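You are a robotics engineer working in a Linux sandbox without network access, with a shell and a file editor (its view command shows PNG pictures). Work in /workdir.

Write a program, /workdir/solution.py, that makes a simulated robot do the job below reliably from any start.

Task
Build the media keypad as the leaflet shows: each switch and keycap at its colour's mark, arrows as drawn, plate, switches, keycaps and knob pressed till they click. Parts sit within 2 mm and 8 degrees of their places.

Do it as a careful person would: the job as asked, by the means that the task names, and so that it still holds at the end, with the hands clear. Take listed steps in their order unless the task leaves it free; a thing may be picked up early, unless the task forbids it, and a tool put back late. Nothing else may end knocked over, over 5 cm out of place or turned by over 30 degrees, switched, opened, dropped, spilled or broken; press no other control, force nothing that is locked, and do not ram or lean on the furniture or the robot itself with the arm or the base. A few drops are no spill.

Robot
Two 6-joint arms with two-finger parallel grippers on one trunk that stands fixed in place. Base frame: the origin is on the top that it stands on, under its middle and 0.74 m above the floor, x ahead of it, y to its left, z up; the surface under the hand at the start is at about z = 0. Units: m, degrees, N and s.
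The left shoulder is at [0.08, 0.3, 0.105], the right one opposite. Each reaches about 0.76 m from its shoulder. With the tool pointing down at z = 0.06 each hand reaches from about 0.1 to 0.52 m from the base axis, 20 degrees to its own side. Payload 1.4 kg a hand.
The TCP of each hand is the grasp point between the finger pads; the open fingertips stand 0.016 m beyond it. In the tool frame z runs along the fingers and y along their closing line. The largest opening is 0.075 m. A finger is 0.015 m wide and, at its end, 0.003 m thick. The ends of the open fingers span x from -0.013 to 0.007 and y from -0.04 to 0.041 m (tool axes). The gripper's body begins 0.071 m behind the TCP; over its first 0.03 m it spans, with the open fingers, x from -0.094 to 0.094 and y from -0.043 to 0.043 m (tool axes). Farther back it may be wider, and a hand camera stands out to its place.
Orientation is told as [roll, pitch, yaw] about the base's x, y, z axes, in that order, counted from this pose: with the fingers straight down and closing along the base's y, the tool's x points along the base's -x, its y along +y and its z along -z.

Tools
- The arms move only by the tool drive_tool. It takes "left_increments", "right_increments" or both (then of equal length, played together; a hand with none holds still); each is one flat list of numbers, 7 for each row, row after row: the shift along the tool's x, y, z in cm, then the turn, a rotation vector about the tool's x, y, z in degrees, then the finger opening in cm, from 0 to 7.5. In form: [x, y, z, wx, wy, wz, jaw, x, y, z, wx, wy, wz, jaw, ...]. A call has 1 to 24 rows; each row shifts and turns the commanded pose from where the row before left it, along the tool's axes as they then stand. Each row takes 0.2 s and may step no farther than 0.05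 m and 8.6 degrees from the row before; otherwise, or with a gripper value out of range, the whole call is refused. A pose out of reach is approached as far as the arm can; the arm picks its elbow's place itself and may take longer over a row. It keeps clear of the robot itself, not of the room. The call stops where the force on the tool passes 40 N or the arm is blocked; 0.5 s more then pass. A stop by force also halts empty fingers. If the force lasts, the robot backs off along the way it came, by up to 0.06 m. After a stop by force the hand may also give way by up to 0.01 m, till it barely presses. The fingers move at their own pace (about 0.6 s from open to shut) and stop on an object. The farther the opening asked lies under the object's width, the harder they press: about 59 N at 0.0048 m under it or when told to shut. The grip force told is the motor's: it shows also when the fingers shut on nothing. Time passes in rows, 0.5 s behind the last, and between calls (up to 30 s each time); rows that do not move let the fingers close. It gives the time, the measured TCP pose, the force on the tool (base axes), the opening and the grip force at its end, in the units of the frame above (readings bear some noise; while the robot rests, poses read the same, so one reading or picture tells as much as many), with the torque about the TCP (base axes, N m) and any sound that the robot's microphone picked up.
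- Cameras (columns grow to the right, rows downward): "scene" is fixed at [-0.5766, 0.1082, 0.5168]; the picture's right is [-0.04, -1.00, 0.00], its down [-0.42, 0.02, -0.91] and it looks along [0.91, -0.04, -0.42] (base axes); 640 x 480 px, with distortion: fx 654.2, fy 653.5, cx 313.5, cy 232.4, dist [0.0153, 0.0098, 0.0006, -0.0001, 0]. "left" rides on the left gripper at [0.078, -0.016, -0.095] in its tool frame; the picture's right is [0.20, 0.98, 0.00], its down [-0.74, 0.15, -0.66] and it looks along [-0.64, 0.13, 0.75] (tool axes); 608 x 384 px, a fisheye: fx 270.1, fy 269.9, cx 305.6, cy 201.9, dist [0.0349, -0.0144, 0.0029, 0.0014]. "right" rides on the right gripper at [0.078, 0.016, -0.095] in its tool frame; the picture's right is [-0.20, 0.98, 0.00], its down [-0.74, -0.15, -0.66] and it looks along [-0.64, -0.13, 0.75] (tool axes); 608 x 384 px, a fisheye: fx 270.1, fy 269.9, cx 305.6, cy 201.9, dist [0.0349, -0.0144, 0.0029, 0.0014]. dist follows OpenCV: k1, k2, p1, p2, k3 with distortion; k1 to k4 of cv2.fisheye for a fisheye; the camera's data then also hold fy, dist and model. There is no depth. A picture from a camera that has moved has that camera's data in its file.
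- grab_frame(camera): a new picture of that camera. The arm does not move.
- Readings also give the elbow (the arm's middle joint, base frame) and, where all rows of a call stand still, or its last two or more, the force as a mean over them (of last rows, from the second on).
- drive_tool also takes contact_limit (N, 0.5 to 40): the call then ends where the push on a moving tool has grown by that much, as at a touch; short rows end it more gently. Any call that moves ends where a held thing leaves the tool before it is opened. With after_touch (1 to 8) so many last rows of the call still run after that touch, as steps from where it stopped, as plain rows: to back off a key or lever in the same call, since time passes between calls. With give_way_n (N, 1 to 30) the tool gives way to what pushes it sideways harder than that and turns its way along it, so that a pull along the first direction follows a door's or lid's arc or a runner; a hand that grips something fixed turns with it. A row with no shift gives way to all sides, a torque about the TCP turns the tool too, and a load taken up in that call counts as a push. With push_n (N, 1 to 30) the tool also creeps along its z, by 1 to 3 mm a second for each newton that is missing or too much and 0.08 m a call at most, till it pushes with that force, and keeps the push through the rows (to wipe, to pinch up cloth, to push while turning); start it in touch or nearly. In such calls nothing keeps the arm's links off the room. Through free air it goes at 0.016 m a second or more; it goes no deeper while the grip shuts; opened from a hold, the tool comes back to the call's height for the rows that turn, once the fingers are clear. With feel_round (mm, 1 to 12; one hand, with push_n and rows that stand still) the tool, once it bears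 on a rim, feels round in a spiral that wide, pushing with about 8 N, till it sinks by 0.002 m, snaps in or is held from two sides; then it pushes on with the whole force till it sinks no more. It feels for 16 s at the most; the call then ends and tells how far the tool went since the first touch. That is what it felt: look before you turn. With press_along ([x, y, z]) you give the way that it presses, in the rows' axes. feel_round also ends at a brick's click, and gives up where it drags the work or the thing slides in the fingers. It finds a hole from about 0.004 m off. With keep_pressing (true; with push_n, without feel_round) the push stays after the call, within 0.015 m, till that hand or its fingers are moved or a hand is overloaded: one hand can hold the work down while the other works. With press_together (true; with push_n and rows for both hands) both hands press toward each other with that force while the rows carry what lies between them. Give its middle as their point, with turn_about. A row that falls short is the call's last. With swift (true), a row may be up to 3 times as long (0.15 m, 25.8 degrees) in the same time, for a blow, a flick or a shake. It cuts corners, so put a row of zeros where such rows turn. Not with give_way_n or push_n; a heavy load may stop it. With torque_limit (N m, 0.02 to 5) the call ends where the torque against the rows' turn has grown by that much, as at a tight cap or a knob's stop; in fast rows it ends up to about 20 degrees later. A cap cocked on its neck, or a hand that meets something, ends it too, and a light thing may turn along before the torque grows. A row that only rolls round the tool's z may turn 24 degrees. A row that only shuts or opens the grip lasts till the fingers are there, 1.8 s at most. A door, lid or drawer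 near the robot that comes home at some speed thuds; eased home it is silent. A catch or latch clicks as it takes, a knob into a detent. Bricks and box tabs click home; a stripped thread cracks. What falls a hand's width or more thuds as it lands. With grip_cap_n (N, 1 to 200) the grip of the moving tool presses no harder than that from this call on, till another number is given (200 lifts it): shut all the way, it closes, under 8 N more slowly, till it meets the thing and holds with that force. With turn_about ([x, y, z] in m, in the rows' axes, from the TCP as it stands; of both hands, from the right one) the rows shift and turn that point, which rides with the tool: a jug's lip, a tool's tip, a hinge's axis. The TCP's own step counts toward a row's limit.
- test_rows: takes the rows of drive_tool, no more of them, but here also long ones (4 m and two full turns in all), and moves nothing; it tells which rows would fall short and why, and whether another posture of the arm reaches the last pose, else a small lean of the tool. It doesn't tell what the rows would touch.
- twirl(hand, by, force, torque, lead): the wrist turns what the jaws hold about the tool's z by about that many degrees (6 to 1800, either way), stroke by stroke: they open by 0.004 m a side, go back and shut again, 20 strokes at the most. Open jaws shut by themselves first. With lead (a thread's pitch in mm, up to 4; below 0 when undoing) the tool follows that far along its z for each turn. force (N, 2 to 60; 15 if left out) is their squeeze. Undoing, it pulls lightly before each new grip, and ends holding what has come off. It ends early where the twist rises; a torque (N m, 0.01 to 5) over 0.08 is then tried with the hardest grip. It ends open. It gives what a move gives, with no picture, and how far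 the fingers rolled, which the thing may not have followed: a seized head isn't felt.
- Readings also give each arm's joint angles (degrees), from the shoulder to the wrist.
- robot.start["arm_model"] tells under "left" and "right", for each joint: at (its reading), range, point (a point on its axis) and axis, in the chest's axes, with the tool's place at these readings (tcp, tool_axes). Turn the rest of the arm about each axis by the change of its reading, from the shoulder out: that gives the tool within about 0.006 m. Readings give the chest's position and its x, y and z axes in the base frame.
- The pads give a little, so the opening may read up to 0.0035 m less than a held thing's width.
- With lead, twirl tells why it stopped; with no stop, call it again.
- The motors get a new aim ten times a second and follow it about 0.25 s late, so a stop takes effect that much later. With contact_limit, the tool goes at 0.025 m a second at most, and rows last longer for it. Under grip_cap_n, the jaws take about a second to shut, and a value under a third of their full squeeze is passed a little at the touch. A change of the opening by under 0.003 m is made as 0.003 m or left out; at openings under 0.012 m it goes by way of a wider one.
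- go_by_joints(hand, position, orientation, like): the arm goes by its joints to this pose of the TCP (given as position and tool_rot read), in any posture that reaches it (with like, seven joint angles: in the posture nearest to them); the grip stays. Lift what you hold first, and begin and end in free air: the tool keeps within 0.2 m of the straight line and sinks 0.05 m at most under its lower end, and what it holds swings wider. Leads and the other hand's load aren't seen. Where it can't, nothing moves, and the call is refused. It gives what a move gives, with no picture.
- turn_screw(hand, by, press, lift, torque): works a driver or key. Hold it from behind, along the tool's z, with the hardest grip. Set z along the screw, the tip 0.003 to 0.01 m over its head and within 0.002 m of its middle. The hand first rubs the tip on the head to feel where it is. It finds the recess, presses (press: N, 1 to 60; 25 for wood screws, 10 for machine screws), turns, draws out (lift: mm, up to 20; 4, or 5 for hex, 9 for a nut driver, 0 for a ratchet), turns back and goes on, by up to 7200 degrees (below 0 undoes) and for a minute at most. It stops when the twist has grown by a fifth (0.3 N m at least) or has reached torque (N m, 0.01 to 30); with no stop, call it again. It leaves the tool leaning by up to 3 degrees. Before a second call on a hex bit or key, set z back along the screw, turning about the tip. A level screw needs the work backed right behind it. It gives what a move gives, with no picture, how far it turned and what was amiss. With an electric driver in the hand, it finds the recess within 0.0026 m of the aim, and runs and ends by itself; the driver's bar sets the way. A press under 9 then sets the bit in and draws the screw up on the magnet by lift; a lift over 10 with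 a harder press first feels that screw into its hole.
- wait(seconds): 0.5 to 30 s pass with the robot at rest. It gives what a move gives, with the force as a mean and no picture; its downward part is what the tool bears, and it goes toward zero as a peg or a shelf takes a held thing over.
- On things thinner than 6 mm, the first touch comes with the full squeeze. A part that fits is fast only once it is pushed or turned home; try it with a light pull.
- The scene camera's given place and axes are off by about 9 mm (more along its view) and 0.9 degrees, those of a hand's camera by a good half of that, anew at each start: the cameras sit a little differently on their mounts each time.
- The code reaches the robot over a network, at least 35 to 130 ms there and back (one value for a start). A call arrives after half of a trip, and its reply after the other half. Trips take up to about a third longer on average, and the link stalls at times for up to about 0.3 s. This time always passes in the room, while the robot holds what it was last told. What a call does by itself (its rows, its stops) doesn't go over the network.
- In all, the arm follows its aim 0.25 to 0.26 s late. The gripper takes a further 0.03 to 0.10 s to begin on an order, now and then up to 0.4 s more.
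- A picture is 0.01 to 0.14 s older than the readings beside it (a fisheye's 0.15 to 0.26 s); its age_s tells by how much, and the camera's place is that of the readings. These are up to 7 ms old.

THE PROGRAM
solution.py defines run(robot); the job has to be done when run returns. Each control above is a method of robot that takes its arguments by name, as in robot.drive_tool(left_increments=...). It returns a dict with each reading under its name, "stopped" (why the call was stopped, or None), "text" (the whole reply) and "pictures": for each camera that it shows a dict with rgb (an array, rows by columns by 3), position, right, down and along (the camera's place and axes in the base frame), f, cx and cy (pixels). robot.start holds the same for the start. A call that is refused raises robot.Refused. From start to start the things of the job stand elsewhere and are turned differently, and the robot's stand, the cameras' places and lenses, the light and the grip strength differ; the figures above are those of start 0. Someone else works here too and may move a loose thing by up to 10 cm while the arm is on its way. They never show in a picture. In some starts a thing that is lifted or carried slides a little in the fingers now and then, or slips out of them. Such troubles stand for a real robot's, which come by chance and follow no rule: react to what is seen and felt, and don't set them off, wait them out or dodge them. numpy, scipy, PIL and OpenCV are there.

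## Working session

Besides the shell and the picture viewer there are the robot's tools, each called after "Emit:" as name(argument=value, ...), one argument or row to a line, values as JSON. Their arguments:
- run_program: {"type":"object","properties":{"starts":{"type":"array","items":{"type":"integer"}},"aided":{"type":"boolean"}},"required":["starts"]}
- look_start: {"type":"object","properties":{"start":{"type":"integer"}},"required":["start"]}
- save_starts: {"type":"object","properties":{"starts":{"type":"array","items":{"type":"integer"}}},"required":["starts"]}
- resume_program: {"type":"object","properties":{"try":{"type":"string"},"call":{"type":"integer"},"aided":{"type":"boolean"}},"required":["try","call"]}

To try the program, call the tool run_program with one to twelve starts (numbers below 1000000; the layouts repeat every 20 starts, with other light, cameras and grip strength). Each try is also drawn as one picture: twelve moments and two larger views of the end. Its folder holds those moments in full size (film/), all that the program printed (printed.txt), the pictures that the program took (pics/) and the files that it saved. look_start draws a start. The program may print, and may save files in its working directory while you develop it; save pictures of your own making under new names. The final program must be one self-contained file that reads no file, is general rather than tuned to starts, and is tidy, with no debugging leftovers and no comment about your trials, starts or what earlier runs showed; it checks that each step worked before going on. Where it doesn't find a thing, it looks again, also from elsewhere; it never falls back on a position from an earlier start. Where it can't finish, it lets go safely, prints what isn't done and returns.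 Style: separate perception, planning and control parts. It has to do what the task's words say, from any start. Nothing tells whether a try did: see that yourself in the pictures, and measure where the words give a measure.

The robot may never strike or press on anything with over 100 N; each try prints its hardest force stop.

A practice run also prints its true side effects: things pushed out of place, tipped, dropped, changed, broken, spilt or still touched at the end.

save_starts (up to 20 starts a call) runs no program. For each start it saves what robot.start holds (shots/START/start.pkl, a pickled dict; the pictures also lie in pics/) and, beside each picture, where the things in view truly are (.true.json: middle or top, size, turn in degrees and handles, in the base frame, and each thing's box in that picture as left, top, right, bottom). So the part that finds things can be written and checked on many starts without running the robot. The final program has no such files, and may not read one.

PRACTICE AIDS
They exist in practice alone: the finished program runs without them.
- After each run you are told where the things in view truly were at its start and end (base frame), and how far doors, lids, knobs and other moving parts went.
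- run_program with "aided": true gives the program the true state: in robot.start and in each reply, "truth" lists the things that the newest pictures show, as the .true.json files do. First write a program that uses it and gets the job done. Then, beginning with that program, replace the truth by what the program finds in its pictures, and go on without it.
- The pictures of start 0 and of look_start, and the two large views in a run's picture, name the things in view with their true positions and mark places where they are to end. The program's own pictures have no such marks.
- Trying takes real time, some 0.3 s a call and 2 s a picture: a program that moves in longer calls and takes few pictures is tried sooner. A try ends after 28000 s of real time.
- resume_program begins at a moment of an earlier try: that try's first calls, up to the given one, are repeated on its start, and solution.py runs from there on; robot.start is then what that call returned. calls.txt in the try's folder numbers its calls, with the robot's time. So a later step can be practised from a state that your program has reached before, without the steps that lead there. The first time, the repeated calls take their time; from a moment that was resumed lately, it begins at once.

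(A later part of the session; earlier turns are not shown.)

```bash
cd /workdir; sed -n 1,300p src/e_sight.py
```

```text
# ======================================================================================
# Perception: spotting and recognising the parts
# ======================================================================================

VIVID = {"red": (0.45, 0.75), "yellow": (0.4, 0.7), "green": (0.12, 0.32), "blue": (0.17, 0.4), "purple": (0.15, 0.35)}
NEAR = 235.0    # how close a small part has to be to be recognised
PLAY = np.array([0.8, 0.8, 0, 0, 0, 0.5 * DEG])    # how far the board and the plate can lie off on the pins
SEEN_AS = {"board": "green", "brass": "yellow"}


def tone_matches(rgb, table):
    """How well each colour matches each tone, from 0 to 1, given the table's brightness."""
    grey = rgb.mean(-1)
    chroma = (rgb - grey[..., None]) / (grey[..., None] + 10)
    strengths = chroma @ np.array([CHROMA[colour] for colour in COLOURS]).T
    matches = {colour: ramp(strengths[..., index], *VIVID[colour]) * (strengths.argmax(-1) == index)
               for index, colour in enumerate(COLOURS)}
    pale = 1 - sum(matches.values())
    matches.update(white=pale * ramp(grey / table, 0.75, 1.05), black=pale * ramp(grey / table, 0.6, 0.35), steel=pale)
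    return matches | {tone: matches[colour] for tone, colour in SEEN_AS.items()}


@dataclass
class Blob:
    """A patch of one tone in a picture."""

    tone: str
    pixels: np.ndarray
    eye: np.ndarray
    ray: np.ndarray     # toward its middle, in the room's axes
    solid_angle: float
    backdrop: float     # the height of the known things behind it

    def at(self, height):
        return self.eye + self.ray * (height - self.eye[2]) / self.ray[2]

    @property
    def distance(self):
        return np.linalg.norm(self.at(10) - self.eye)

    @property
    def area(self):
        return self.solid_angle * self.distance ** 2


class Look:
    """A picture at half size, sorted by colour, with what the robot and the known parts take up of it."""

    def __init__(self, view, camera, scene, robot_balls, leaflet):
        self.view, self.camera, self.scene, self.eye = view, camera, scene, camera[:3, 3]
        rgb = cv2.resize(view.rgb, None, fx=0.5, fy=0.5, interpolation=cv2.INTER_AREA)
        self.pixels = np.stack(np.indices(rgb.shape[:2])[::-1], -1) * 2 + 0.5
        rays = view.rays(self.pixels)
        self.rays = rays @ camera[:3, :3].T
        depth, self.tones, entry = (values.reshape(rgb.shape[:2]) for values in cast(scene, rays.reshape(-1, 3)))
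        self.heights = np.where(entry > 0, self.eye[2] + depth * self.rays[..., 2], 0)
        self.taken = grown(binary_fill_holes(entry >= 0) & (entry != 0), 3)
        offsets, radii = robot_balls[:, :3] - self.eye, robot_balls[:, 3]
        robot = (self.rays @ offsets.T > np.sqrt(((offsets ** 2).sum(1) - radii ** 2).clip(1))).any(-1)
        self.outside_robot = view.shows(self.pixels) & ~grown(entry == 0, 2) & ~robot
        self.open = self.outside_robot & (self.rays[..., 2] < -0.42) & ~leaflet.hides(self.eye, self.rays)
        level = rgb[self.open & ~self.taken].reshape(-1, 3)
        level = level if len(level) > 100 else rgb.reshape(-1, 3)
        saturation = np.ptp(level, axis=1) / (level.max(1) + 1)
        greys = level[saturation <= max(0.25, np.percentile(saturation, 10))]
        self.balance = greys.mean() / greys.mean(0)
        self.rgb = rgb * self.balance
        self.table = np.percentile((level * self.balance).max(1), 40)
        self.matches = tone_matches(self.rgb, self.table)

    def shown(self, points):
        """Whether the view to these points of the room is open, and their pixels at half size."""
        pixels = (self.view.project(apply(inverse(self.camera), points)) / 2).astype(int)
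        columns, rows = np.moveaxis(pixels.clip(0, np.array(self.open.shape[::-1]) - 1), -1, 0)
        return self.open[rows, columns], (rows, columns)

    def covers(self, point, distance):
        return np.linalg.norm(point - self.eye) < distance and self.shown(ring(15, point[2], *point[:2], 6))[0].all()

    def blobs(self, tone):
        """The patches of a tone that no known part accounts for."""
        known = grown(np.isin(self.tones, [TONES.index(other) for other in TONES if SEEN_AS.get(other, other) == tone]), 3)
        if tone == "black":
            known |= self.taken & np.isin(self.tones, [TONES.index("board"), NOTHING])
        mask = (self.matches[tone] > 0.5) & self.open & ~known
        count, labels = cv2.connectedComponents(np.uint8(grown(mask, 1)))
        members = [(labels == label) & mask for label in range(1, count)]
        return [Blob(tone, self.pixels[member], self.eye, unit(self.rays[member].mean(0)),
                     member.sum() * 4 / self.view.focal.prod(), np.median(self.heights[member])) for member in members]

    def labels(self):
        """What each pixel tells of the table. A dark patch without sharp edges may be a mere shadow."""
        brightness = self.rgb.max(-1) / self.table
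        vivid, dark = sum(self.matches[colour] for colour in COLOURS) > 0.5, brightness < 0.62
        sharp = brightness < 0.72 * cv2.dilate(brightness * ~self.taken, np.ones((5, 5), np.uint8))
        return np.select([self.taken, vivid | (dark & sharp), dark], [Ground.UNSEEN, Ground.CLUTTER, Ground.DIM], Ground.BARE)


def grown(mask, pixels):
    return cv2.dilate(np.uint8(mask), np.ones((2 * pixels + 1,) * 2, np.uint8)) > 0


class Patch:
    """The pixels around a blob, against which guesses of a part's pose are tried."""

    TELLING = [TONES.index("white"), TONES.index("steel")]

    def __init__(self, look, blob):
        self.look = look
        low, high = blob.pixels.min(0), blob.pixels.max(0)
        border = min(20, 4 + 0.45 * (high - low).max())
        step = max(1, np.sqrt((high - low + 2 * border).prod() / 2000))
        pixels = np.stack(np.meshgrid(*(np.arange(a - border, b + border, step) for a, b in zip(low, high))), -1)
        colours = look.view.sample(pixels).clip(0).reshape(-1, 3) * look.balance
        pixels = pixels.reshape(-1, 2)
        self.rays = look.view.rays(pixels)
        self.cover = np.where(look.view.shows(pixels), cast(look.scene, self.rays)[0], 0)
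        matches = tone_matches(colours, look.table)
        self.matches = np.array([matches.get(tone, np.zeros(len(colours))) for tone in TONES])
        outline = cv2.convexHull(np.float32(blob.pixels))
        self.own = matches[blob.tone] * np.array([cv2.pointPolygonTest(outline, tuple(pixel), True) > -3 for pixel in pixels])
        self.matches[NOTHING] = 1 - self.own
        self.main = np.array([SEEN_AS.get(tone, tone) == blob.tone for tone in TONES])

    def _tones(self, solids, frame):
        depth, tones, _ = cast([(solids, frame)], self.rays)
        return np.where(depth < self.cover, tones, NOTHING)

    def centred(self, solids, frame):
        """The pose shifted on the level so that the shape's main tone lies on the blob."""
        shown = self.main[self._tones(solids, frame)]
        if not shown.any():
            return frame
        up = self.look.camera[2, :3]
        found, drawn = (ray * (frame[:3, 3] @ up + 10) / (ray @ up) for ray in (self.own @ self.rays, shown @ self.rays))
        return pose(found - drawn) @ frame

    def mismatch(self, solids, frame):
        """The pixels that disagree with a pose, as a share of the blob. Signs and stems count more."""
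        tones = self._tones(solids, frame)
        wrong = 1 - self.matches[tones, np.arange(len(tones))]
        telling = np.isin(tones, self.TELLING) | (self.main[tones] & (self.matches[TONES.index("white")] > 0.5))
        return (wrong * (1 + 2 * telling)).sum() / max(self.own.sum(), 1)


def fitted(look, part, frame, shifts, turns):
    """Fits a part near a pose in the camera's frame, given how far off it may be in its own axes."""
    axes = twist_axes(frame[:3, :3])
    doubt = axes @ spread(shifts, turns) @ axes.T
    return Fit(look.view, part.solids, frame, doubt, look.scene, hunt(look.view, part.solids, frame, doubt, look.scene))


def recognise(look, blob, parts):
    """The part among these that a blob shows, lying on the table or on a known thing, with its fit; or None."""
    patch, to_camera, guesses = Patch(look, blob), inverse(look.camera), []
    floors = (0, blob.backdrop - 2) if 12 < blob.backdrop < 45 else (0,)
    for part, floor in itertools.product(parts, floors):
        middle = (part.points.min(0) + part.points.max(0)) / 2 * (not part.large)
        for index, rest in enumerate(part.design.resting()[:2 if part.design.reversible else None]):
            for yaw in range(0, 360 // (1 if index else len(part.design.turns)), 15):
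                frame = shift(z=floor) @ turn(Z, yaw) @ rest
                frame[:2, 3] += (blob.at(apply(frame, middle)[2]) - apply(frame, middle))[:2]
                frame = patch.centred(part.solids, to_camera @ frame)
                guesses.append((patch.mismatch(part.solids, frame) + 0.03 * bool(index), part, floor, frame))
    tried, results = [], []
    for _, part, floor, frame in sorted(guesses, key=lambda guess: guess[0]):
        if len(tried) < 7 and all(other is not part or gap(frame, before)[1] > 20 for other, before in tried):
            tried.append((part, frame))
            doubt = ((6, 4, 8), (4, 8, 6)) if part.large else ((2, 2, 5), 10) if floor else ((1.5, 1.5, 4), (3, 3, 8))
            fit = fitted(look, part, frame, *doubt)
            results.append((patch.mismatch(part.solids, fit.pose) + 0.6 * (1 - fit.support), part, fit))
    results.sort(key=lambda result: result[0])
    note_guesses(look, blob, results)
    fault, part, fit = results[0]
    by_edges = fit.support > 0.85 and fit.length > (300 if part.large else 60)
    allowed = part.lenience + (0.65 if not by_edges else 1.4 if part.large else 1.0)
    return (part, fit) if fault < allowed and fit.support > max(0.6, part.design.clarity - part.lenience) else None


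def arrow_scores(view, part, frame, others):
    """How well a keycap's top matches its arrow at each quarter turn; nothing where the top is hidden."""
    step = 0.5
    grid = np.stack([*np.mgrid[-14:15, -14:15] * step, np.full((29, 29), CAP_TOP)], -1)
    seen, distance = apply(frame, grid), np.linalg.norm(frame[:3, 3])
    hidden = cast(others, unit(seen[3:-3, 3:-3].reshape(-1, 3)))[0] < distance - 5
    facing = -unit(frame[:3, 3]) @ frame[:3, 2]
    if hidden.any() or facing < 0.35 or not view.shows(view.project(seen)).all():
        return np.zeros(4)
    top = np.float32(view.sample(view.project(seen)) @ contrast("white", part.design.tone))
    sign = np.isfinite(cast([(part.solids[1:], shift(z=1000))], unit(grid.reshape(-1, 3) + 1000 * Z))[0])
    sign = cv2.GaussianBlur(np.float32(sign.reshape(29, 29)), (0, 0), distance / view.focal[0] / step)[3:-3, 3:-3]
    scores = [cv2.matchTemplate(top, np.rot90(sign, quarter).copy(), cv2.TM_CCOEFF_NORMED).max() for quarter in range(4)]
    note_arrow(part, distance, facing, scores)
    return np.array(scores) * facing * (130 / distance) ** 2


def recognise_by_marks(look, blobs, part):
    """The fit of a large part that is found by its pins or colour marks, or None."""
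    marks = [(SEEN_AS.get(solid.tone, solid.tone), solid.centre) for solid in part.solids
             if solid.tone in HUES and solid.radius < 15]
    blobs = [blob for blob in blobs if 8 < blob.area < 600 and blob.distance < 400]
    pairs = [(blob, centre) for tone, centre in marks for blob in blobs if blob.tone == tone]
    eye, guesses = look.eye, []
    for (first, near), (second, far) in itertools.combinations(pairs, 2):
        seen, meant = second.at(far[2]) - first.at(near[2]), far - near
        if np.hypot(*meant[:2]) < 20 or not 0.85 < np.hypot(*seen[:2]) / np.hypot(*meant[:2]) < 1.2:
            continue
        frame = turn(Z, (np.arctan2(seen[1], seen[0]) - np.arctan2(meant[1], meant[0])) / DEG)
        frame[:3, 3] = eye + (first.at(near[2]) - eye) * np.hypot(*meant[:2]) / np.hypot(*seen[:2]) - frame[:3, :3] @ near
        met = {}
        for blob, centre in pairs:
            miss = np.linalg.norm(np.cross(apply(frame, centre) - eye, blob.ray))
            met[id(blob)] = max(met.get(id(blob), 0), ramp(miss, 10, 2))
        guesses.append((sum(met.values()), frame))
    for score, frame in sorted(guesses, key=lambda guess: -guess[0])[:3]:
        if score > 2.4:
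            fit = fitted(look, part, inverse(look.camera) @ frame, (4, 4, 8), (3, 2, 3))
            note_guesses(look, None, [(score, part, fit)])
            if fit.support > 0.6 and fit.length > 120:
                return fit
    return None


class Ground:
    """A map of the table that tells where it is bare and where something lies."""

    CELL, CORNER, SHAPE = 2.0, np.array([-300, -760]), (560, 760)
    UNSEEN, BARE, CLUTTER, DIM = range(4)

    def __init__(self):
        self.points = np.stack([*(np.indices(self.SHAPE) * self.CELL + self.CORNER[:, None, None]), np.zeros(self.SHAPE)], -1)
        self.labels = np.full(self.SHAPE, self.UNSEEN, np.uint8)
        self.distance = np.full(self.SHAPE, 560.0)

    def cells(self, points):
        cells = ((points[..., :2] - self.CORNER) / self.CELL + 0.5).astype(int).clip(0, np.array(self.SHAPE) - 1)
        return cells[..., 0], cells[..., 1]

    def update(self, look):
        """Takes over what a picture shows from about as near as any before it."""
        distance = np.linalg.norm(self.points - look.eye, axis=-1)
        cells = np.nonzero(distance < self.distance + 40)
        shown, pixels = look.shown(self.points[cells])
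        labels = look.labels()[pixels]
        told = shown & (np.isin(labels, (self.BARE, self.CLUTTER)) | (self.labels[cells] != self.BARE))
        cells, labels = (cells[0][told], cells[1][told]), labels[told]
        self.labels[cells] = np.where(labels == self.DIM, self.CLUTTER, labels)
        self.distance[cells] = np.where(labels == self.UNSEEN, 560, distance[cells])


class Leaflet:
    """The leaflet on its stand, found as a sheet that is brighter than what lies around it in every picture.

    Its frame lies in the middle of its foot, with x toward the back.
    """

    HALF, HEIGHT, DEPTH, LEAN = 210, 265, 190, 0.5

    def __init__(self):
        self.frame, self.pictures = None, []
        profile = ((0, 0), (self.LEAN * self.HEIGHT, self.HEIGHT), (self.DEPTH, 0))
        self.solid = Solid("white", [(x, y, z) for x, z in profile for y in (-self.HALF - 10, self.HALF + 10)], step=None)

    def gather(self, view, usable, camera):
        """Keeps a picture's brightness at half size, with a function that tells the camera's pose and its doubt."""
        red = cv2.resize(view.rgb[..., 0], None, fx=0.5, fy=0.5, interpolation=cv2.INTER_AREA)
        self.pictures.append((view, np.where(usable, np.log(cv2.medianBlur(red, 3) + 10), np.nan), camera))

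    def _scores(self, places, reach):
        """How well the pictures show the sheet's border at each place, given as x, y and yaw."""
        slope = np.array([self.LEAN, 0, 1]) * self.HEIGHT
        border = [(y * Y, -X, unit(slope)) for y in np.linspace(-0.9, 0.9, 8) * self.HALF]
        border += [(slope + y * Y, unit(slope), -unit(slope)) for y in np.linspace(-0.8, 0.8, 4) * self.HALF]
        border += [(share * slope + side * self.HALF * Y, side * Y, -side * Y)
                   for share in (0.1, 0.3, 0.55, 0.8) for side in (-1, 1)]
        points = np.array([point + reach * way for point, *ways in border for way in ways])
        points = np.float32(points @ spin_about(2, places[:, 2] * DEG).transpose(0, 2, 1) + places[:, None] * (1, 1, 0))
        scores = np.zeros(len(places))
        for view, level, camera in self.pictures:
            frame, doubt = camera()
            frame = np.float32(inverse(frame))
            pixels = np.float32(view.project(points @ frame[:3, :3].T + frame[:3, 3])) / 2
            levels = cv2.remap(level, pixels[..., 0], pixels[..., 1], cv2.INTER_NEAREST, borderValue=np.nan)
            scores += np.nansum(((levels[:, 1::2] - levels[:, ::2]) / 0.4).clip(-1, 1), axis=1) / (1 + doubt ** 2)
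        return scores

    def locate(self):
        """Tries places all over the table that face the robot, then closes in on the best."""
        random = np.random.default_rng(2)
        back, side, yaw = random.uniform((250, -550, -70), (700, 550, 70), (30000, 3)).T
        middles = (back + 1j * side) * np.exp(1j * yaw * DEG)
        places = np.c_[middles.real, middles.imag, yaw]
        places = places[np.argsort(-self._scores(places, 35))[:400]]
        for reach in (30, 25, 20, 16, 14, 12):
            steps = reach * np.array([0.45, 0.45, 0.12]) * random.standard_normal((16, *places.shape))
            tried = places + steps * np.sign(np.arange(16))[:, None, None]
            scores = self._scores(tried.reshape(-1, 3), reach).reshape(16, -1)
            places = tried[scores.argmax(0), np.arange(len(places))][np.argsort(-scores.max(0))[:8 * reach]]
        self.frame = shift(*places[0, :2]) @ turn(Z, places[0, 2])
        note_leaflet(self, scores.max())
```

```bash
cd /workdir; sed -n 300,547p src/e_sight.py; cat dev/rec_eval.py dev/dump.py
```

```text
        note_leaflet(self, scores.max())

    def hides(self, eye, rays):
        if self.frame is None:
            return np.zeros(rays.shape[:-1], bool)
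        depth = self.solid.depth(apply(inverse(self.frame), eye), rays.reshape(-1, 3) @ self.frame[:3, :3])
        return np.isfinite(depth).reshape(rays.shape[:-1])

    def intrusion(self, points):
        """How far points reach into the leaflet, or into the unknown room behind it; negative outside."""
        if self.frame is None:
            return np.full(points.shape[:-1], -np.inf)
        x, y, z = np.moveaxis(apply(inverse(self.frame), points), -1, 0)
        return np.maximum(np.min([x - self.LEAN * z, self.HALF + 10 - np.abs(y), self.HEIGHT - z], axis=0), x - self.DEPTH)


class Sight:
    """Takes pictures and keeps the belief, the map and the list of unexplained blobs up to date."""

    def __init__(self, belief, hands, parts, scene):
        self.belief, self.hands, self.parts = belief, hands, parts
        self.keypad, self.mounted = parts[0], {}
        self.ground, self.sightings = Ground(), []
        self.leaflet = Leaflet()
        self.leaflet.gather(SceneView(scene), True, lambda: (camera_pose(scene), 0.9))
        self.table_points = [np.zeros(2), *(hand.chain.foot[:2] for hand in hands)]

    def known(self):
        return [part for part in self.parts if part.frame is not None]

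    def held_by(self, hand):
        return next((part for part in self.parts if part.holder is hand), None)

    def seat(self, part):
        """A part's place in the keypad. The plate, once it is on, tells where the windows are."""
        seat = shift(*part.design.seat)
        plate = self.parts[2]
        return self.mounted[plate] @ inverse(shift(*plate.design.seat)) @ seat if plate in self.mounted else seat

    def sitting(self, part):
        """The nearest of a part's seats, and its pose in the frame of that seat."""
        seats = [self.seat(part) @ turn(Z, yaw) for yaw in part.design.turns]
        in_keypad = inverse(self.keypad.pose) @ part.pose
        seat = min(seats, key=lambda seat: gap(seat, in_keypad)[1])
        return seat, inverse(seat) @ in_keypad

    def is_seated(self, part, margin):
        """Whether a part that is not held stands in its seat, within so many mm at its far ends."""
        ends = np.c_[PINS, np.zeros(3)] if part.large else ring(11, 0, sides=4)
        misses = np.abs(apply(self.sitting(part)[1], ends) - ends)
        return not part.holder and (misses < margin + (part.design.sunk - 0.5) / 2 * Z).all()

    def lose(self, part):
        """Notes that a part has slipped from the fingers. From just over its seat it may have dropped into it."""
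        seat, sitting = self.sitting(part) if self.keypad.frame is not None else (None, shift(z=np.inf))
        part.forget()
        if np.hypot(*sitting[:2, 3]) < 4 and sitting[2, 3] < part.design.rim + 10:
            part.put(self.keypad.pose @ seat @ shift(z=1), spread(2, 2 if part.large else 8))

    def mount(self, part):
        """Enters a part as mounted. A large one keeps the bit of play with which it was last seen."""
        seat, sitting = self.sitting(part)
        play = twist_between(np.eye(4), sitting).clip(-PLAY, PLAY)
        self.mounted[part] = frame = moved(seat, play * part.large)
        self.keypad.take_on(part, frame)
        part.forget()

    def _learn(self, hand, located, fit, floor):
        guess, jacobian = relative(hand.riding(hand.seat, hand.seat_block), located)
        soften = np.linalg.inv(np.eye(6) + fit.information @ floor)
        gradient = fit.gradient + fit.information @ twist_between(guess, fit.pose)
        self.belief.learn(jacobian, soften @ fit.information, soften @ gradient)

    def fit_fingers(self, hand, view):
        located = (hand.pose, hand.jacobian())
        guess, jacobian = relative(hand.riding(hand.seat, hand.seat_block), located)
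        doubt, floor = self.belief.doubt(jacobian), spread(0.1, 0.05)
        fit = Fit(view, hand.fingers, guess, doubt + floor, start=hunt(view, hand.fingers, guess, doubt))
        if fit.support > 0.6:
            self._learn(hand, located, fit, floor)

    def _scene(self, hand, parts):
        to_camera = inverse(hand.camera)
        return [(hand.fingers, inverse(hand.seat))] + [(part.solids, to_camera @ part.pose) for part in parts]

    def visible(self, hand, tools, points):
        """The share of some points that would show from each tool pose, past the fingers and what they hold."""
        seen = apply(np.linalg.inv(tools @ hand.seat), points)
        scene = self._scene(hand, [part for part in self.parts if part.holder is hand])
        free = np.isinf(cast(scene, unit(seen).reshape(-1, 3))[0]).reshape(seen.shape[:2])
        return (free & hand.view.shows(hand.view.project(seen))).mean(1)

    @staticmethod
    def _floor(part):
        """What no fit of a part can tell, since its shape is known only so well."""
        return spread(0.15, 0.1) if part.large else spread(0.3, 1)

    def follow(self, hand, view, part):
        """Fits one part where it is believed to be, or close by. Gives None where too little of it would show."""
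        guess, jacobian = relative(hand.riding(hand.seat, hand.seat_block), part.located())
        if np.linalg.norm(guess[:3, 3]) > (420 if part.large else 260):
            return None
        if not view.shows(view.project(guess[:3, 3]), -60 if part.large else 8):
            return None
        floor, own = self._floor(part), jacobian[:, part.block]
        others = self._scene(hand, [other for other in self.known() if other is not part
                                    and gap(other.pose, part.pose)[0] < 40 + other.radius + part.radius])
        solids, best, choice = (part.holder and part.design.matt) or part.solids, 0.57, None
        for rarity, frame, leeway in part.alternatives():
            if best > 0.95 - rarity:
                break
            start, doubt = guess @ inverse(part.frame) @ frame, self.belief.doubt(jacobian) + own @ leeway @ own.T
            fit = Fit(view, solids, start, doubt + floor, others, hunt(view, solids, start, doubt, others))
            enough = fit.length > (150 if part.large else 30)
            if not enough and not rarity:
                return None
            drift = twist_between(start, fit.pose)
            surprise = drift @ np.linalg.solve(doubt + floor, drift)
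            score = fit.support - rarity - max(0, surprise - 12) / 100
            note_fit(hand, view, part, fit, surprise, rarity)
            if enough and score > best and not (part.holder and part.strays(hand.seat @ fit.pose)):
                best, choice = score, (frame, leeway, fit)
        if not choice:
            return False
        part.frame, leeway, fit = choice
        self.belief.loosen(part.block, leeway)
        self._learn(hand, part.located(), fit, floor)
        if part.has_arrow:
            part.vote(arrow_scores(view, part, fit.pose, others))
        return True

    def _register(self, hand, part, fit):
        """Enters a part that was just recognised, with what is likely of how it lies."""
        frame = hand.camera @ fit.pose
        lowest = apply(frame, part.points)[:, 2].min()
        if part is self.keypad:
            height, height_doubt, lean_doubt = 0, 0.2, 0.2
        elif part.large or lowest > 10:
            height, height_doubt, lean_doubt = lowest, 10, 8
        else:
            height, height_doubt, lean_doubt = 1.5, 2, 3
        frame = part.settled(frame)
        frame[2, 3] += height - apply(frame, part.points)[:, 2].min()
        part.put(frame, spread((40, 40, height_doubt), (lean_doubt, lean_doubt, 20)))
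        self._learn(hand, part.located(), fit, self._floor(part))
        self.table_points.append(part.pose[:2, 3])
        for other in self.known():
            if part.large and other is not part and other.design.tone == part.design.tone and not other.holder:
                if (np.abs(apply(inverse(part.pose), other.pose[:3, 3]))[:2] < part.points.max(0)[:2]).all():
                    other.forget()
        self.sightings = [blob for blob in self.sightings if blob.tone != part.design.tone
                          or np.linalg.norm(blob.at(10) - part.pose[:3, 3]) > part.radius + 5]
        note_found(part)

    def _look(self, hand, view):
        balls = [np.linspace((0, 0, 0, 50), (0, 0, 70, 45), 3), np.linspace((0, 0, 100, 32), (-80, 0, 500, 32), 20)]
        for other in self.hands:
            links = [other.chain.foot, *other.chain.skeleton(other.joints), other.pose[:3, 3]][:3 if other is hand else None]
            balls += [np.linspace((*start, 55), (*end, 55), 9) for start, end in zip(links, links[1:])]
        near = [part for part in self.known() if gap(part.pose, hand.camera)[0] < 650]
        return Look(view, hand.camera, self._scene(hand, near), np.vstack(balls), self.leaflet)

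    def survey(self, hand, view, wanted=()):
        """Makes the most of a picture. A wanted part that should show and does not is forgotten."""
        for part in sorted(self.known(), key=lambda part: (not part.holder, not part.large, part not in wanted)):
            if self.follow(hand, view, part) is False and part in wanted:
                part.forget()
        look = self._look(hand, view)
        for part in self.parts[:3]:
            if part.frame is None and part not in self.mounted and self._find_large(hand, look, part):
                look = self._look(hand, view)
        self.ground.update(look)
        self.sightings = [blob for blob in self.sightings if blob.eye is look.eye or not look.covers(blob.at(10), NEAR)]
        blobs = self._small_blobs(look)
        found = [blob for blob in blobs if blob.distance < NEAR and self._find_small(hand, look, blob)]
        if found:
            self.ground.update(self._look(hand, view))
        self.sightings += [blob for blob in blobs if all(blob is not other for other in found)]
        return look

    def overlook(self, hand, view):
        """The same for a wide view with empty fingers, which also serves to place the camera and the leaflet."""
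        self.fit_fingers(hand, view)
        look, joints = self.survey(hand, view), hand.joints
        self.leaflet.gather(view, look.outside_robot & ~look.taken, lambda: (hand.tools_at(joints) @ hand.seat, hand.doubt()))

    def _find_large(self, hand, look, part):
        blobs = [blob for blob in look.blobs(part.design.tone) if blob.area > 1200]
        self.sightings += blobs
        if part.design.tone in COLOURS:
            results = (recognise(look, blob, [part]) for blob in blobs if blob.area > 3500 and blob.distance < 380)
            fit = next((result[1] for result in results if result), None)
        else:
            fit = recognise_by_marks(look, [blob for colour in COLOURS for blob in look.blobs(colour)], part)
        if fit:
            self._register(hand, part, fit)
        return bool(fit)

    @staticmethod
    def _small_blobs(look):
        return [blob for tone in (*COLOURS, "black") for blob in look.blobs(tone)
                if (150 if tone == "black" else 45) < blob.area < 900]

    def _alike(self, tone):
        """The small parts of a tone that still lie about."""
        return [part for part in self.parts[3:] if part.design.tone == tone and part not in self.mounted and not part.holder]

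    def _find_small(self, hand, look, blob):
        alike = self._alike(blob.tone)
        part, fit = (alike and recognise(look, blob, alike)) or (None, None)
        if part:
            self._register(hand, part, fit)
        return bool(part)

    def confirm(self, hand, view, part):
        """Recognises a small part anew from close by, and corrects a wrong first impression."""
        frame, part.frame = part.frame, None
        look = self._look(hand, view)
        part.frame = frame
        middle = apply(frame, part.points.mean(0))
        blobs = [blob for blob in self._small_blobs(look)
                 if blob.tone == part.design.tone and np.linalg.norm(np.cross(middle - blob.eye, blob.ray)) < 10]
        if blobs:
            largest = max(blobs, key=lambda blob: blob.area)
            found, fit = recognise(look, largest, self._alike(part.design.tone)) or (None, None)
            same = [frame @ turn(Z, yaw) @ turn(X, roll)
                    for yaw in {*part.design.turns, 90, 180, 270} for roll in {0, 180 * part.design.reversible}]
            if found and (found is not part or min(gap(other, look.camera @ fit.pose)[1] for other in same) > 20):
                part.forget()
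                self._register(hand, found, fit)

    def outside(self, points):
        """How far points lie outside the stretch of table that the robot and the parts have been seen on."""
        sides = ConvexHull(self.table_points).equations
        return (points[..., :2] @ sides[:, :2].T + sides[:, 2]).max(-1).clip(0)

    def bare_spots(self, room, count, radius):
        """Points well apart on bare table among the parts, nearest first to where both arms work best."""
        bare = np.uint8((self.ground.labels == Ground.BARE) & (room.tops == 0))
        roomy = cv2.distanceTransform(bare, cv2.DIST_L2, 3) * Ground.CELL > radius
        points = self.ground.points[::5, ::5][roomy[::5, ::5]]
        spots = []
        for point in sorted(points[self.outside(points) < 30], key=lambda point: np.hypot(point[0] - 300, point[1] / 2)):
            if len(spots) < count and all(np.linalg.norm(point - spot) > 45 for spot in spots):
                spots.append(point)
        return spots


"""evaluates the current recognise() on dumped cases: python rec_eval.py [filter] """
from load import *
import pickle,glob,numpy as np,sys,collections
N={'__name__':'x'}; exec(source()+open('hooks.py').read(),N); globals().update({k:v for k,v in N.items() if not k.startswith('__')})
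LAST=[None]; N['note_guesses']=lambda look,blob,results: LAST.__setitem__(0,results)
class L: pass
belief=Belief(); PARTS={d.name:Part(belief,d) for d in designs()}
def cases(want=lambda c:True):
    for f in sorted(glob.glob('cases_*.pkl')):
        for c in pickle.load(open(f,'rb'))[0]:
            c['run']=f[6:-4]
            if want(c): yield c
def build(c):
    l=L(); l.view=View({**c['pic'],'rgb':cv2.imdecode(c['pic']['rgb'],-1)}); l.camera,l.balance,l.table=c['camera'],c['balance'],c['table']; l.eye=l.camera[:3,3]
    l.scene=[([Solid(t,v,h,st) for t,v,h,st in so],f) for so,f in c['scene']]
    return l,Blob(**c['blob']),[PARTS[n] for n in c['parts']]
def verdict(c,name,frame):
    if name is None: return 'none'
    if name!=c['truth']['name']: return 'other'
    t=c['truth'].get('tilt',0); m=tilt(frame)
    if 'knob' in name: t,m=min(t,180-t),min(m,180-m)
    return 'ok' if abs(t-m)<12 else 'wrong'
if __name__=='__main__':
    want=eval('lambda c,n,t:'+(sys.argv[1] if len(sys.argv)>1 else 'True')); T=collections.Counter()
    for c in cases(lambda c:want(c,c['truth']['name'],c['truth'].get('tilt',0))):
        l,b,p=build(c); r=recognise(l,b,p)
        new=verdict(c,*((r[0].name,l.camera@r[1].pose) if r else (None,None))); old=verdict(c,*(c['old'] or (None,None)))
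        T[c['truth']['name'].split()[-1],'up' if c['truth'].get('tilt',0)<15 else 'toppled',old,new]+=1
        if new!='ok' and len(sys.argv)>2: print(c['run'][6:],c['k'],c['truth']['name'][:14],c['truth'].get('tilt'),old,new,'d%.0f'%b.distance,*['%s %.2f s%.2f t%.0f z%.0f;'%(q.name.split()[-1][:3],f,ft.support,tilt(l.camera@ft.pose),apply(l.camera@ft.pose,q.points)[:,2].min()) for f,q,ft in LAST[0][:7]])
    for k,v in sorted(T.items()): print(*k,v)
"""dumps recognition cases and stuck poses of a run: python dump.py RUN"""
from again import *
import pickle
run=sys.argv[1]; CASES=[]; STUCK=[]
def patch(src):
    return src+'''
def _sol(s): return (s.tone,s.vertices,[h.vertices for h in s.holes],s.step)
_rec=recognise
def recognise(look,blob,parts):
    r=_rec(look,blob,parts); k=len(REC[0].log)-1
    if not parts[0].large:
        pic=[p for p in REC[0].robot.L[k][2].get('pictures',{}).values()]
        truth=[t for t in REC[0].robot.L[k][2].get('truth') or [] if t['name'] in [p.name for p in parts] and np.linalg.norm(np.array(t['centre'][:2])*1000-blob.at(8)[:2])<14]
        if len(pic)==1 and truth:
            CASES.append(dict(k=k,pic=pic[0],camera=look.camera,scene=[([_sol(s) for s in so],f) for so,f in look.scene if np.linalg.norm(f[:3,3])<330],balance=look.balance,table=look.table,blob=dict(blob.__dict__),parts=[p.name for p in parts],truth=truth[0],old=r and (r[0].name,look.camera@r[1].pose)))
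    GUESSES.clear(); FITS.clear()
    return r
_pick=Job.pick
def pick(self,leg,part):
    try: _pick(self,leg,part)
    except Hitch as h:
        if 'get down' in str(h): STUCK.append(dict(k=len(REC[0].log)-1,name=part.name,tool=leg.arm.pose,goal=part.pose@leg.grasp,opening=leg.arm.opening,keypad=self.keypad.pose,solids=[_sol(s) for s in self.keypad.solids],force=leg.arm.force))
        raise
Job.pick=pick
CASES=[]; STUCK=[]
'''
N=again(run,patch=patch)
pickle.dump((N['CASES'],N['STUCK']),open(f'/workdir/dev/cases_{run}.pkl','wb')); print(run,len(N['CASES']),len(N['STUCK']))
```

```bash
cd /workdir; sed -n 1,305p src/f_plan.py; cd dev; python final.py; wc -l ../solution.py
```

```text
# ======================================================================================
# Planning
# ======================================================================================

HOVER = 40.0
STOPOVER = 18.0     # the cost of setting a part down and taking it anew
TOO_COSTLY = 150.0
BERTH = 25.0        # the extra room round the pole where a place is free to choose


def rise(tools):
    """The way up for a tool that keeps its pads in their planes."""
    closing = tools[..., :3, 1]
    return unit(Z - closing * closing[..., 2:])


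def raised(tools, height):
    tools = tools.copy()
    tools[..., :3, 3] += height * rise(tools)
    return tools


def widened(image, radius):
    size = 2 * round(radius / Ground.CELL) + 1
    return cv2.dilate(image, cv2.getStructuringElement(cv2.MORPH_ELLIPSE, (size, size)))


class Room:
    """What a plan has to keep clear of: the table, the known parts, clutter and the leaflet."""

    CLUTTER = 18

    def __init__(self, ground, leaflet, parts, berth):
        self.ground, self.leaflet, self.berth = ground, leaflet, berth
        self.tops = np.zeros(ground.SHAPE, np.float32)
        solids = [apply(part.pose, solid.vertices) for part in parts for solid in part.solids]
        for points in sorted(solids, key=lambda points: points[:, 2].max()):
            cv2.fillConvexPoly(self.tops, cv2.convexHull(np.int32(ground.cells(points)[::-1]).T), points[:, 2].max())
        heights = np.maximum(self.tops, self.CLUTTER * np.float32(ground.labels == Ground.CLUTTER))
        self.near, self.wide = widened(heights, 4), widened(heights, 12)

    def crowding(self, tools, opening, load, moving):
        """Cost of each tool pose. A hand on its way needs more room than one that is placed, its body more than its tips."""
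        probes = hand_probes(opening)
        points, body = apply(tools, np.vstack([probes, load])), np.flatnonzero(probes[:, 2] < -40)
        cells = self.ground.cells(points)

        def sunk(tops, among=slice(None)):
            return (tops[cells] - points[..., 2])[..., among].max(-1)

        intrusion = self.leaflet.intrusion(points).max(-1)
        cost = 0.5 * (intrusion + 25).clip(0) + 60 * ramp(intrusion, -3, 15) + 100 * ramp(sunk(self.tops), 0, 2)
        if moving:
            return cost + (sunk(self.wide) + 22).clip(0)
        cost += 5 * ramp(sunk(self.near), 0, 4) + 1.5 * ramp(sunk(self.wide), 0, 8)
        return cost + 20 * ramp(sunk(self.near, body), 0, 4)

    def is_clear(self, places, part, margin):
        """Whether a part would have the table to itself at each of these places."""
        heights = self.wide if margin > 4 else self.near
        return heights[self.ground.cells(apply(places, part.contour()))].max(1, initial=0) == 0

    def cost(self, arm, joints, opening, moving=False, load=np.zeros((0, 3))):
        """Cost of each posture, from the joints' limits, the robot itself and the room."""
        margin = arm.chain.margin(joints)
        costs = np.where(margin > 1, (10 - margin).clip(0) ** 2 / 20, np.inf)
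        able = margin > 1
        centres, radii = hand_balls(opening, arm.chain.sign)
        centres, radii = np.vstack([centres, load]), np.r_[radii, np.zeros(len(load))]
        clearance = arm.chain.clearance(joints[able], centres, radii, self.berth)
        crowding = self.crowding(arm.tools_at(joints[able]), opening, load, moving)
        stretched = (75 - joints[able, 2]).clip(0) / 14
        costs[able] += (20 - clearance).clip(0) ** 2 / 18 + crowding + (not moving) * stretched ** 2
        return costs


@dataclass
class Leg:
    """One carry: the arm, the tool's pose on the part, and where the part goes."""

    arm: Hand
    grasp: np.ndarray
    width: float
    place: np.ndarray
    seat: np.ndarray    # the part's pose in the keypad; none where it is only set down on the way

    def has_slid(self, part):
        """Whether the held part sits so differently by now that the carry has to be planned anew."""
        return max(gap(inverse(self.grasp), part.frame)) > 5.5


class Planner:
    """Chooses routes, points of view and grasps, and shuns those that have failed."""

    def __init__(self, arms, sight):
        self.arms, self.sight = arms, sight
        self.failures = []
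        self.random = np.random.default_rng(1)

    def room(self, without=None, berth=0):
        lying = [part for part in self.sight.known() if part is not without and not part.holder]
        return Room(self.sight.ground, self.sight.leaflet, lying, berth)

    def _load(self, arm):
        held = self.sight.held_by(arm)
        return apply(held.frame, held.contour()) if held else np.zeros((0, 3))

    def crowding(self, arm):
        """How much too near to things the hand is for setting out."""
        return self.room().crowding(arm.pose, arm.opening, self._load(arm), True)

    def shun(self, arm, tool):
        self.failures.append((arm, tool))

    def forgive(self):
        self.failures = []

    def _shunning(self, arm, tools):
        counts = np.zeros(len(tools))
        for failed, tool in self.failures:
            alike = (tools[:, :3, :3] * tool[:3, :3]).sum((1, 2)) > 1 + 2 * np.cos(20 * DEG)
            counts += (failed is arm) * alike * (np.linalg.norm(tools[:, :3, 3] - tool[:3, 3], axis=1) < 25)
        return counts * (5 + 2 * counts)

    def _bent(self, room, arm, start, goal):
        """The straight way between two postures, bent as far as needed but never swung outward, with its worst cost."""
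        load, usual, best = self._load(arm), np.array([10, 10, 12, 10, 10, 20]), np.zeros((2, 6))
        low, high = arm.chain.LOW + 1.5, arm.chain.HIGH - 1.5
        low[0] = min(start[0], goal[0]) - 2
        shares = (1 - np.cos(np.linspace(0, np.pi, 25)))[:, None] / 2
        straight = start + shares * (goal - start)
        bows = np.sin(np.pi * shares).clip(0) ** 0.7 * np.c_[np.ones(25), 1 - 2 * shares]
        ends = room.cost(arm, straight[[0, -1]], arm.opening, True, load).clip(0, 500)
        excused = (ends * ramp(np.c_[shares, 1 - shares], 0.2, 0)).max(1)
        for scale in (1, 1, 0.5, 1.5, 0.7, 0.3) * 3:
            steps = scale * self.random.standard_normal((40, 2, 6)) * self.random.uniform(0, 1.4, (40, 2, 1))
            bends = np.vstack([[best, 0.7 * best], best + steps]).clip(-3, 3)
            paths = np.clip(straight + bows @ (bends * usual), low, high)
            costs = room.cost(arm, paths.reshape(-1, 6), arm.opening, True, load).reshape(len(paths), -1)
            excess = (costs - excused).clip(0, 500)
            choice = ((excess + excess ** 2 / 4).sum(1) + 4 * (bends ** 2).sum((1, 2))).argmin()
            best = bends[choice]
            if excess[choice].max() < 4:
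                break
        return paths[choice, 2::2], excess[choice].max()

    def route(self, arm, goal, berth):
        """Joint angles on the way to a goal. Where the direct way is barred, the hand is drawn in on the way."""
        room, start, options = self.room(berth=berth), arm.joints, []
        first, last = (np.r_[joints[0], Chain.PARKED[1:5], joints[5]] for joints in (start, goal))
        for stations in ((start, goal), (start, first, goal), (start, last, goal), (start, first, last, goal)):
            paths, costs = zip(*(self._bent(room, arm, *ends) for ends in zip(stations, stations[1:])))
            options.append((max(costs) + len(stations), np.vstack(paths)))
            if max(costs) < 6:
                break
        note('route', arm.side, goal, 'costs', np.array([option[0] for option in options]))
        return min(options, key=lambda option: option[0])[1]

    def outlook(self, arm, joints, wander):
        """A posture for a survey near the given one, drawn in as far as it takes to stay well off the leaflet."""
        shares = np.linspace(0, 1, 6)
        joints = joints + wander * self.random.uniform((0, -4, 0, -8, -10, -18), (10, 0, 4, 0, 10, 18))
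        postures = joints + shares[:, None] * np.minimum(joints[1] + 20, 30) * np.array([0, -1, 0.9, 0.1, 0, 0])
        nearness = self.sight.leaflet.intrusion(apply(arm.tools_at(postures), hand_probes(75))).max(1) + 80
        return postures[(self.room().cost(arm, postures, 75, True) + 0.2 * nearness.clip(0) + 3 * shares).argmin()]

    def _viewing(self, room, arm, tools, points):
        """Cost of looking at some points from each tool pose."""
        costs = room.cost(arm, arm.joints_for(tools), arm.opening, True, self._load(arm))
        return costs + 15 * (1 - self.sight.visible(arm, tools, points)) + (tilt(-tools) / 20) ** 2

    def best_view(self, arm, tools, part):
        """The tool pose among these that is easiest to reach and shows the most of a part."""
        return tools[self._viewing(self.room(), arm, np.array(tools), apply(part.pose, part.contour())).argmin()]

    def handiest(self, tools, active):
        """The arm and the tool pose among these that are best for pressing down with shut fingers."""
        room, tools = self.room(), np.array(tools)
        costs = np.array([room.cost(arm, arm.joints_for(tools), 0) + self._shunning(arm, tools)
                          + (tilt(-tools) / 10) ** 2 + 3 * (arm is not active) for arm in self.arms])
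        arm, tool = np.unravel_index(costs.argmin(), costs.shape)
        return self.arms[arm], tools[tool]

    def lead(self, part, visited):
        """The most promising point at which to look for a part, given those looked at already, or None."""
        sight, tone = self.sight, part.design.tone
        tones, area = (COLOURS, 90) if tone == "white" else ([tone], 7000 if part.large else 300)
        blobs = [blob for blob in sight.sightings if blob.tone in tones
                 and abs(np.log(blob.area / area)) < 1.9 and not sight.leaflet.hides(blob.eye, blob.ray)]
        points = np.array([blob.at(10) for blob in blobs]).reshape(-1, 3)
        near = 70 if part.large else 25
        backing = (np.linalg.norm(points[:, None] - points, axis=-1) < near).sum(1).clip(0, 4)
        shadows = 3 * (tone == "black" and not part.large)
        leads = [(blob.distance / 200 + abs(np.log(blob.area / area)) + shadows - count / 2, point)
                 for blob, point, count in zip(blobs, points, backing)]
        if part.last_seen is not None:
            around = ring(85, 10, *part.last_seen[:2], 5)
            leads += [(1.5, np.r_[part.last_seen[:2], 10]), *((4, point) for point in around[sight.outside(around) < 30])]
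        visits = [sum(np.linalg.norm(point - before) < near for before in visited) for _, point in leads]
        leads = [(cost + sight.outside(point) / 100 + 3 * count, point)
                 for (cost, point), count in zip(leads, visits) if sight.leaflet.intrusion(point) < 0]
        cost, point = min(leads, key=lambda lead: lead[0], default=(np.inf, None))
        return point if cost < 6.5 else None

    def viewpoint(self, point, large, active):
        """An arm and a tool pose from which a part at a point would show well, or None."""
        distance, radius = (235, 85) if large else (170, 25)
        around = np.vstack([point, *(ring(size, point[2], *point[:2], 8) for size in (radius / 2, radius))])
        axes = np.array([turn(Z, yaw) @ pose(rotation=POINTING_DOWN) @ turn(Y, pitch) @ turn(X, lean)
                         for yaw in range(0, 360, 30) for pitch in (-20, 0, 20, 40) for lean in (-25, 0, 25)])
        gazes = unit(np.array([(-0.34, 0, 0.94), (-0.5, 0, 0.87), (-0.35, 0.45, 0.82), (-0.35, -0.45, 0.82)]))
        slant = np.arccos(-gazes @ axes[:, 2, :3].T).ravel() / DEG
        room, options = self.room(), []
        for arm, other in zip(self.arms, self.arms[::-1]):
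            tools = np.vstack([pose(point) @ axes @ pose(-arm.seat[:3, 3] - distance * gaze) for gaze in gazes])
            costs = self._viewing(room, arm, tools, around) + self._shunning(arm, tools) + ((slant - 20) / 15) ** 2
            costs += 2 * (arm is not active) + 25 * bool(self.sight.held_by(other))
            options.append((costs.min(), arm, tools[costs.argmin()]))
        cost, arm, tool = min(options, key=lambda option: option[0])
        note('viewpoint', point, arm.side, cost)
        return (arm, tool) if cost < TOO_COSTLY / 3 else None

    def _holding(self, room, places, grasps, widths, spare, upright):
        """Cost of holding a part at each place, for each arm and each grasp. Narrow grasps are the safer ones."""
        tools = np.array(places)[:, None] @ grasps
        lean = tilt(-tools)
        able = lean < 55
        costs = np.full((len(places), len(self.arms), len(grasps)), np.inf)
        for index, arm in enumerate(self.arms):
            there, above = (room.cost(arm, arm.joints_for(raised(tools[able], height)), min(widths) + spare)
                            for height in (0, HOVER))
            costs[:, index][able] = (np.maximum(there, above) + self._shunning(arm, tools[able])
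                                     + upright * (lean[able] / 15) ** 2)
        return (costs + widths - min(widths)).reshape(len(places), -1)

    def _stopovers(self, room, part, rest):
        """Poses on bare table at which a part may be set down."""
        spots = self.sight.bare_spots(room, 24, 60 if part.large else 25)
        places = np.array([shift(*spot) @ turn(Z, yaw) @ rest for spot in spots for yaw in range(0, 360, 30)]).reshape(-1, 4, 4)
        return places[room.is_clear(places, part, 12)]

    def riddance(self, part):
        """The carry that sets a held part down as it is, or None."""
        room, arm, grasp = self.room(berth=BERTH), part.holder, inverse(part.frame)
        lying = pose(rotation=part.pose[:3, :3])
        places = self._stopovers(room, part, shift(z=-apply(lying, part.points)[:, 2].min()) @ lying)
        costs = room.cost(arm, arm.joints_for(places @ grasp), arm.opening + 10) + self._shunning(arm, places @ grasp)
        costs += np.linalg.norm(places[:, :3, 3] - part.pose[:3, 3], axis=1) / 100
        return Leg(arm, grasp, arm.opening + 2, places[costs.argmin()], None) if (costs < TOO_COSTLY).any() else None

    def _rescue(self, room, part, worth):
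        """A pinch from above on whatever a hemmed-in part turns to the fingers, if one costs less than it is worth."""
        options = []
        for yaw in range(0, 360, 15):
            points = apply(turn(Z, -yaw) @ part.pose, part.points)
            middle, width = (points.min(0) + points.max(0)) / 2, np.ptp(points[:, 1])
            ways = np.array(list(itertools.product((0, -3, 3, -6, 6), range(-30, 31, 15))))
            grasps = np.array([inverse(part.pose) @ turn(Z, yaw) @ pose(middle + (aside, 0, -2.5), POINTING_DOWN)
                               @ turn(Y, pitch) @ shift(*-TIP) for aside, pitch in ways])
            costs = self._holding(room, [part.pose], grasps, np.full(len(ways), width), 14, 0.5).reshape(2, -1)
            costs += np.abs(ways[:, 0]) / 2 + width / 4
            arm, grasp = np.unravel_index(costs.argmin(), costs.shape)
            options.append((costs.min(), Leg(self.arms[arm], grasps[grasp], width, part.pose, None)))
        cost, leg = min(options, key=lambda option: option[0])
        note('rescue', part.name, leg.arm.side, cost, worth, leg.width)
        return leg if cost < min(worth, TOO_COSTLY / 2) else None

    def leg(self, part, keypad):
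        """The first carry of the cheapest way to bring a part to its seat, or None."""
        design, room = part.design, self.room(without=part)
        grasps, widths = map(list, zip(*design.grasps()))
        if part.holder:
            grasps, widths = grasps + [inverse(part.frame)], widths + [max(widths[0], part.holder.opening + 1)]
        grasps = np.array(grasps)
        if part.holder:
            start = np.full((len(self.arms), len(grasps)), np.inf)
            start[self.arms.index(part.holder), -1] = 0
        else:
            start = self._holding(room, [part.pose], grasps, widths, 14, 0.5)
            rescue = not part.large and start.min() > 2 * STOPOVER and self._rescue(room, part, start.min() - STOPOVER)
            if rescue:
                return rescue
        seats = [self.sight.seat(part) @ turn(Z, yaw) for yaw in design.turns]
        places = [keypad.pose @ seat for seat in seats]
        by_corners = np.tile(np.array(widths) > widths[0] + 3, len(self.arms))
        upright = 1.3 if part.large else 6
        to_go = seated = self._holding(room, places, grasps, widths, 8, upright) + TOO_COSTLY * by_corners
        there, room.berth = seated[:0], BERTH
        for index, rest in enumerate(design.resting(design.tips)[:1 if part.large else None]):
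            worth = STOPOVER * (2.5 if index else 1)
            stops = self._stopovers(room, part, rest) if (start.ravel() + to_go).min() > worth else []
            if len(stops):
                places, seats = places + list(stops), seats + [None] * len(stops)
                there = np.vstack([there, self._holding(room, stops, grasps, widths, 14, 0.5)])
                for _ in range(2):
                    to_go = np.vstack([seated, there + STOPOVER + (there + to_go.min(0)).min(1, keepdims=True)])
        totals = start.ravel() + to_go
        place, choice = np.unravel_index(totals.argmin(), totals.shape)
        arm, grasp = divmod(choice, len(grasps))
        note('leg', part.name, self.arms[arm].side, 'cost', totals.min(), start.ravel()[choice], 'tilt', tilt(-grasps[grasp]), 'to', places[place][:3, 3], 'SEAT' if seats[place] is not None else 'STOPOVER')
        if totals.min() < TOO_COSTLY:
            return Leg(self.arms[arm], grasps[grasp], widths[grasp], places[place], seats[place])
        return None


2344 ../solution.py
```

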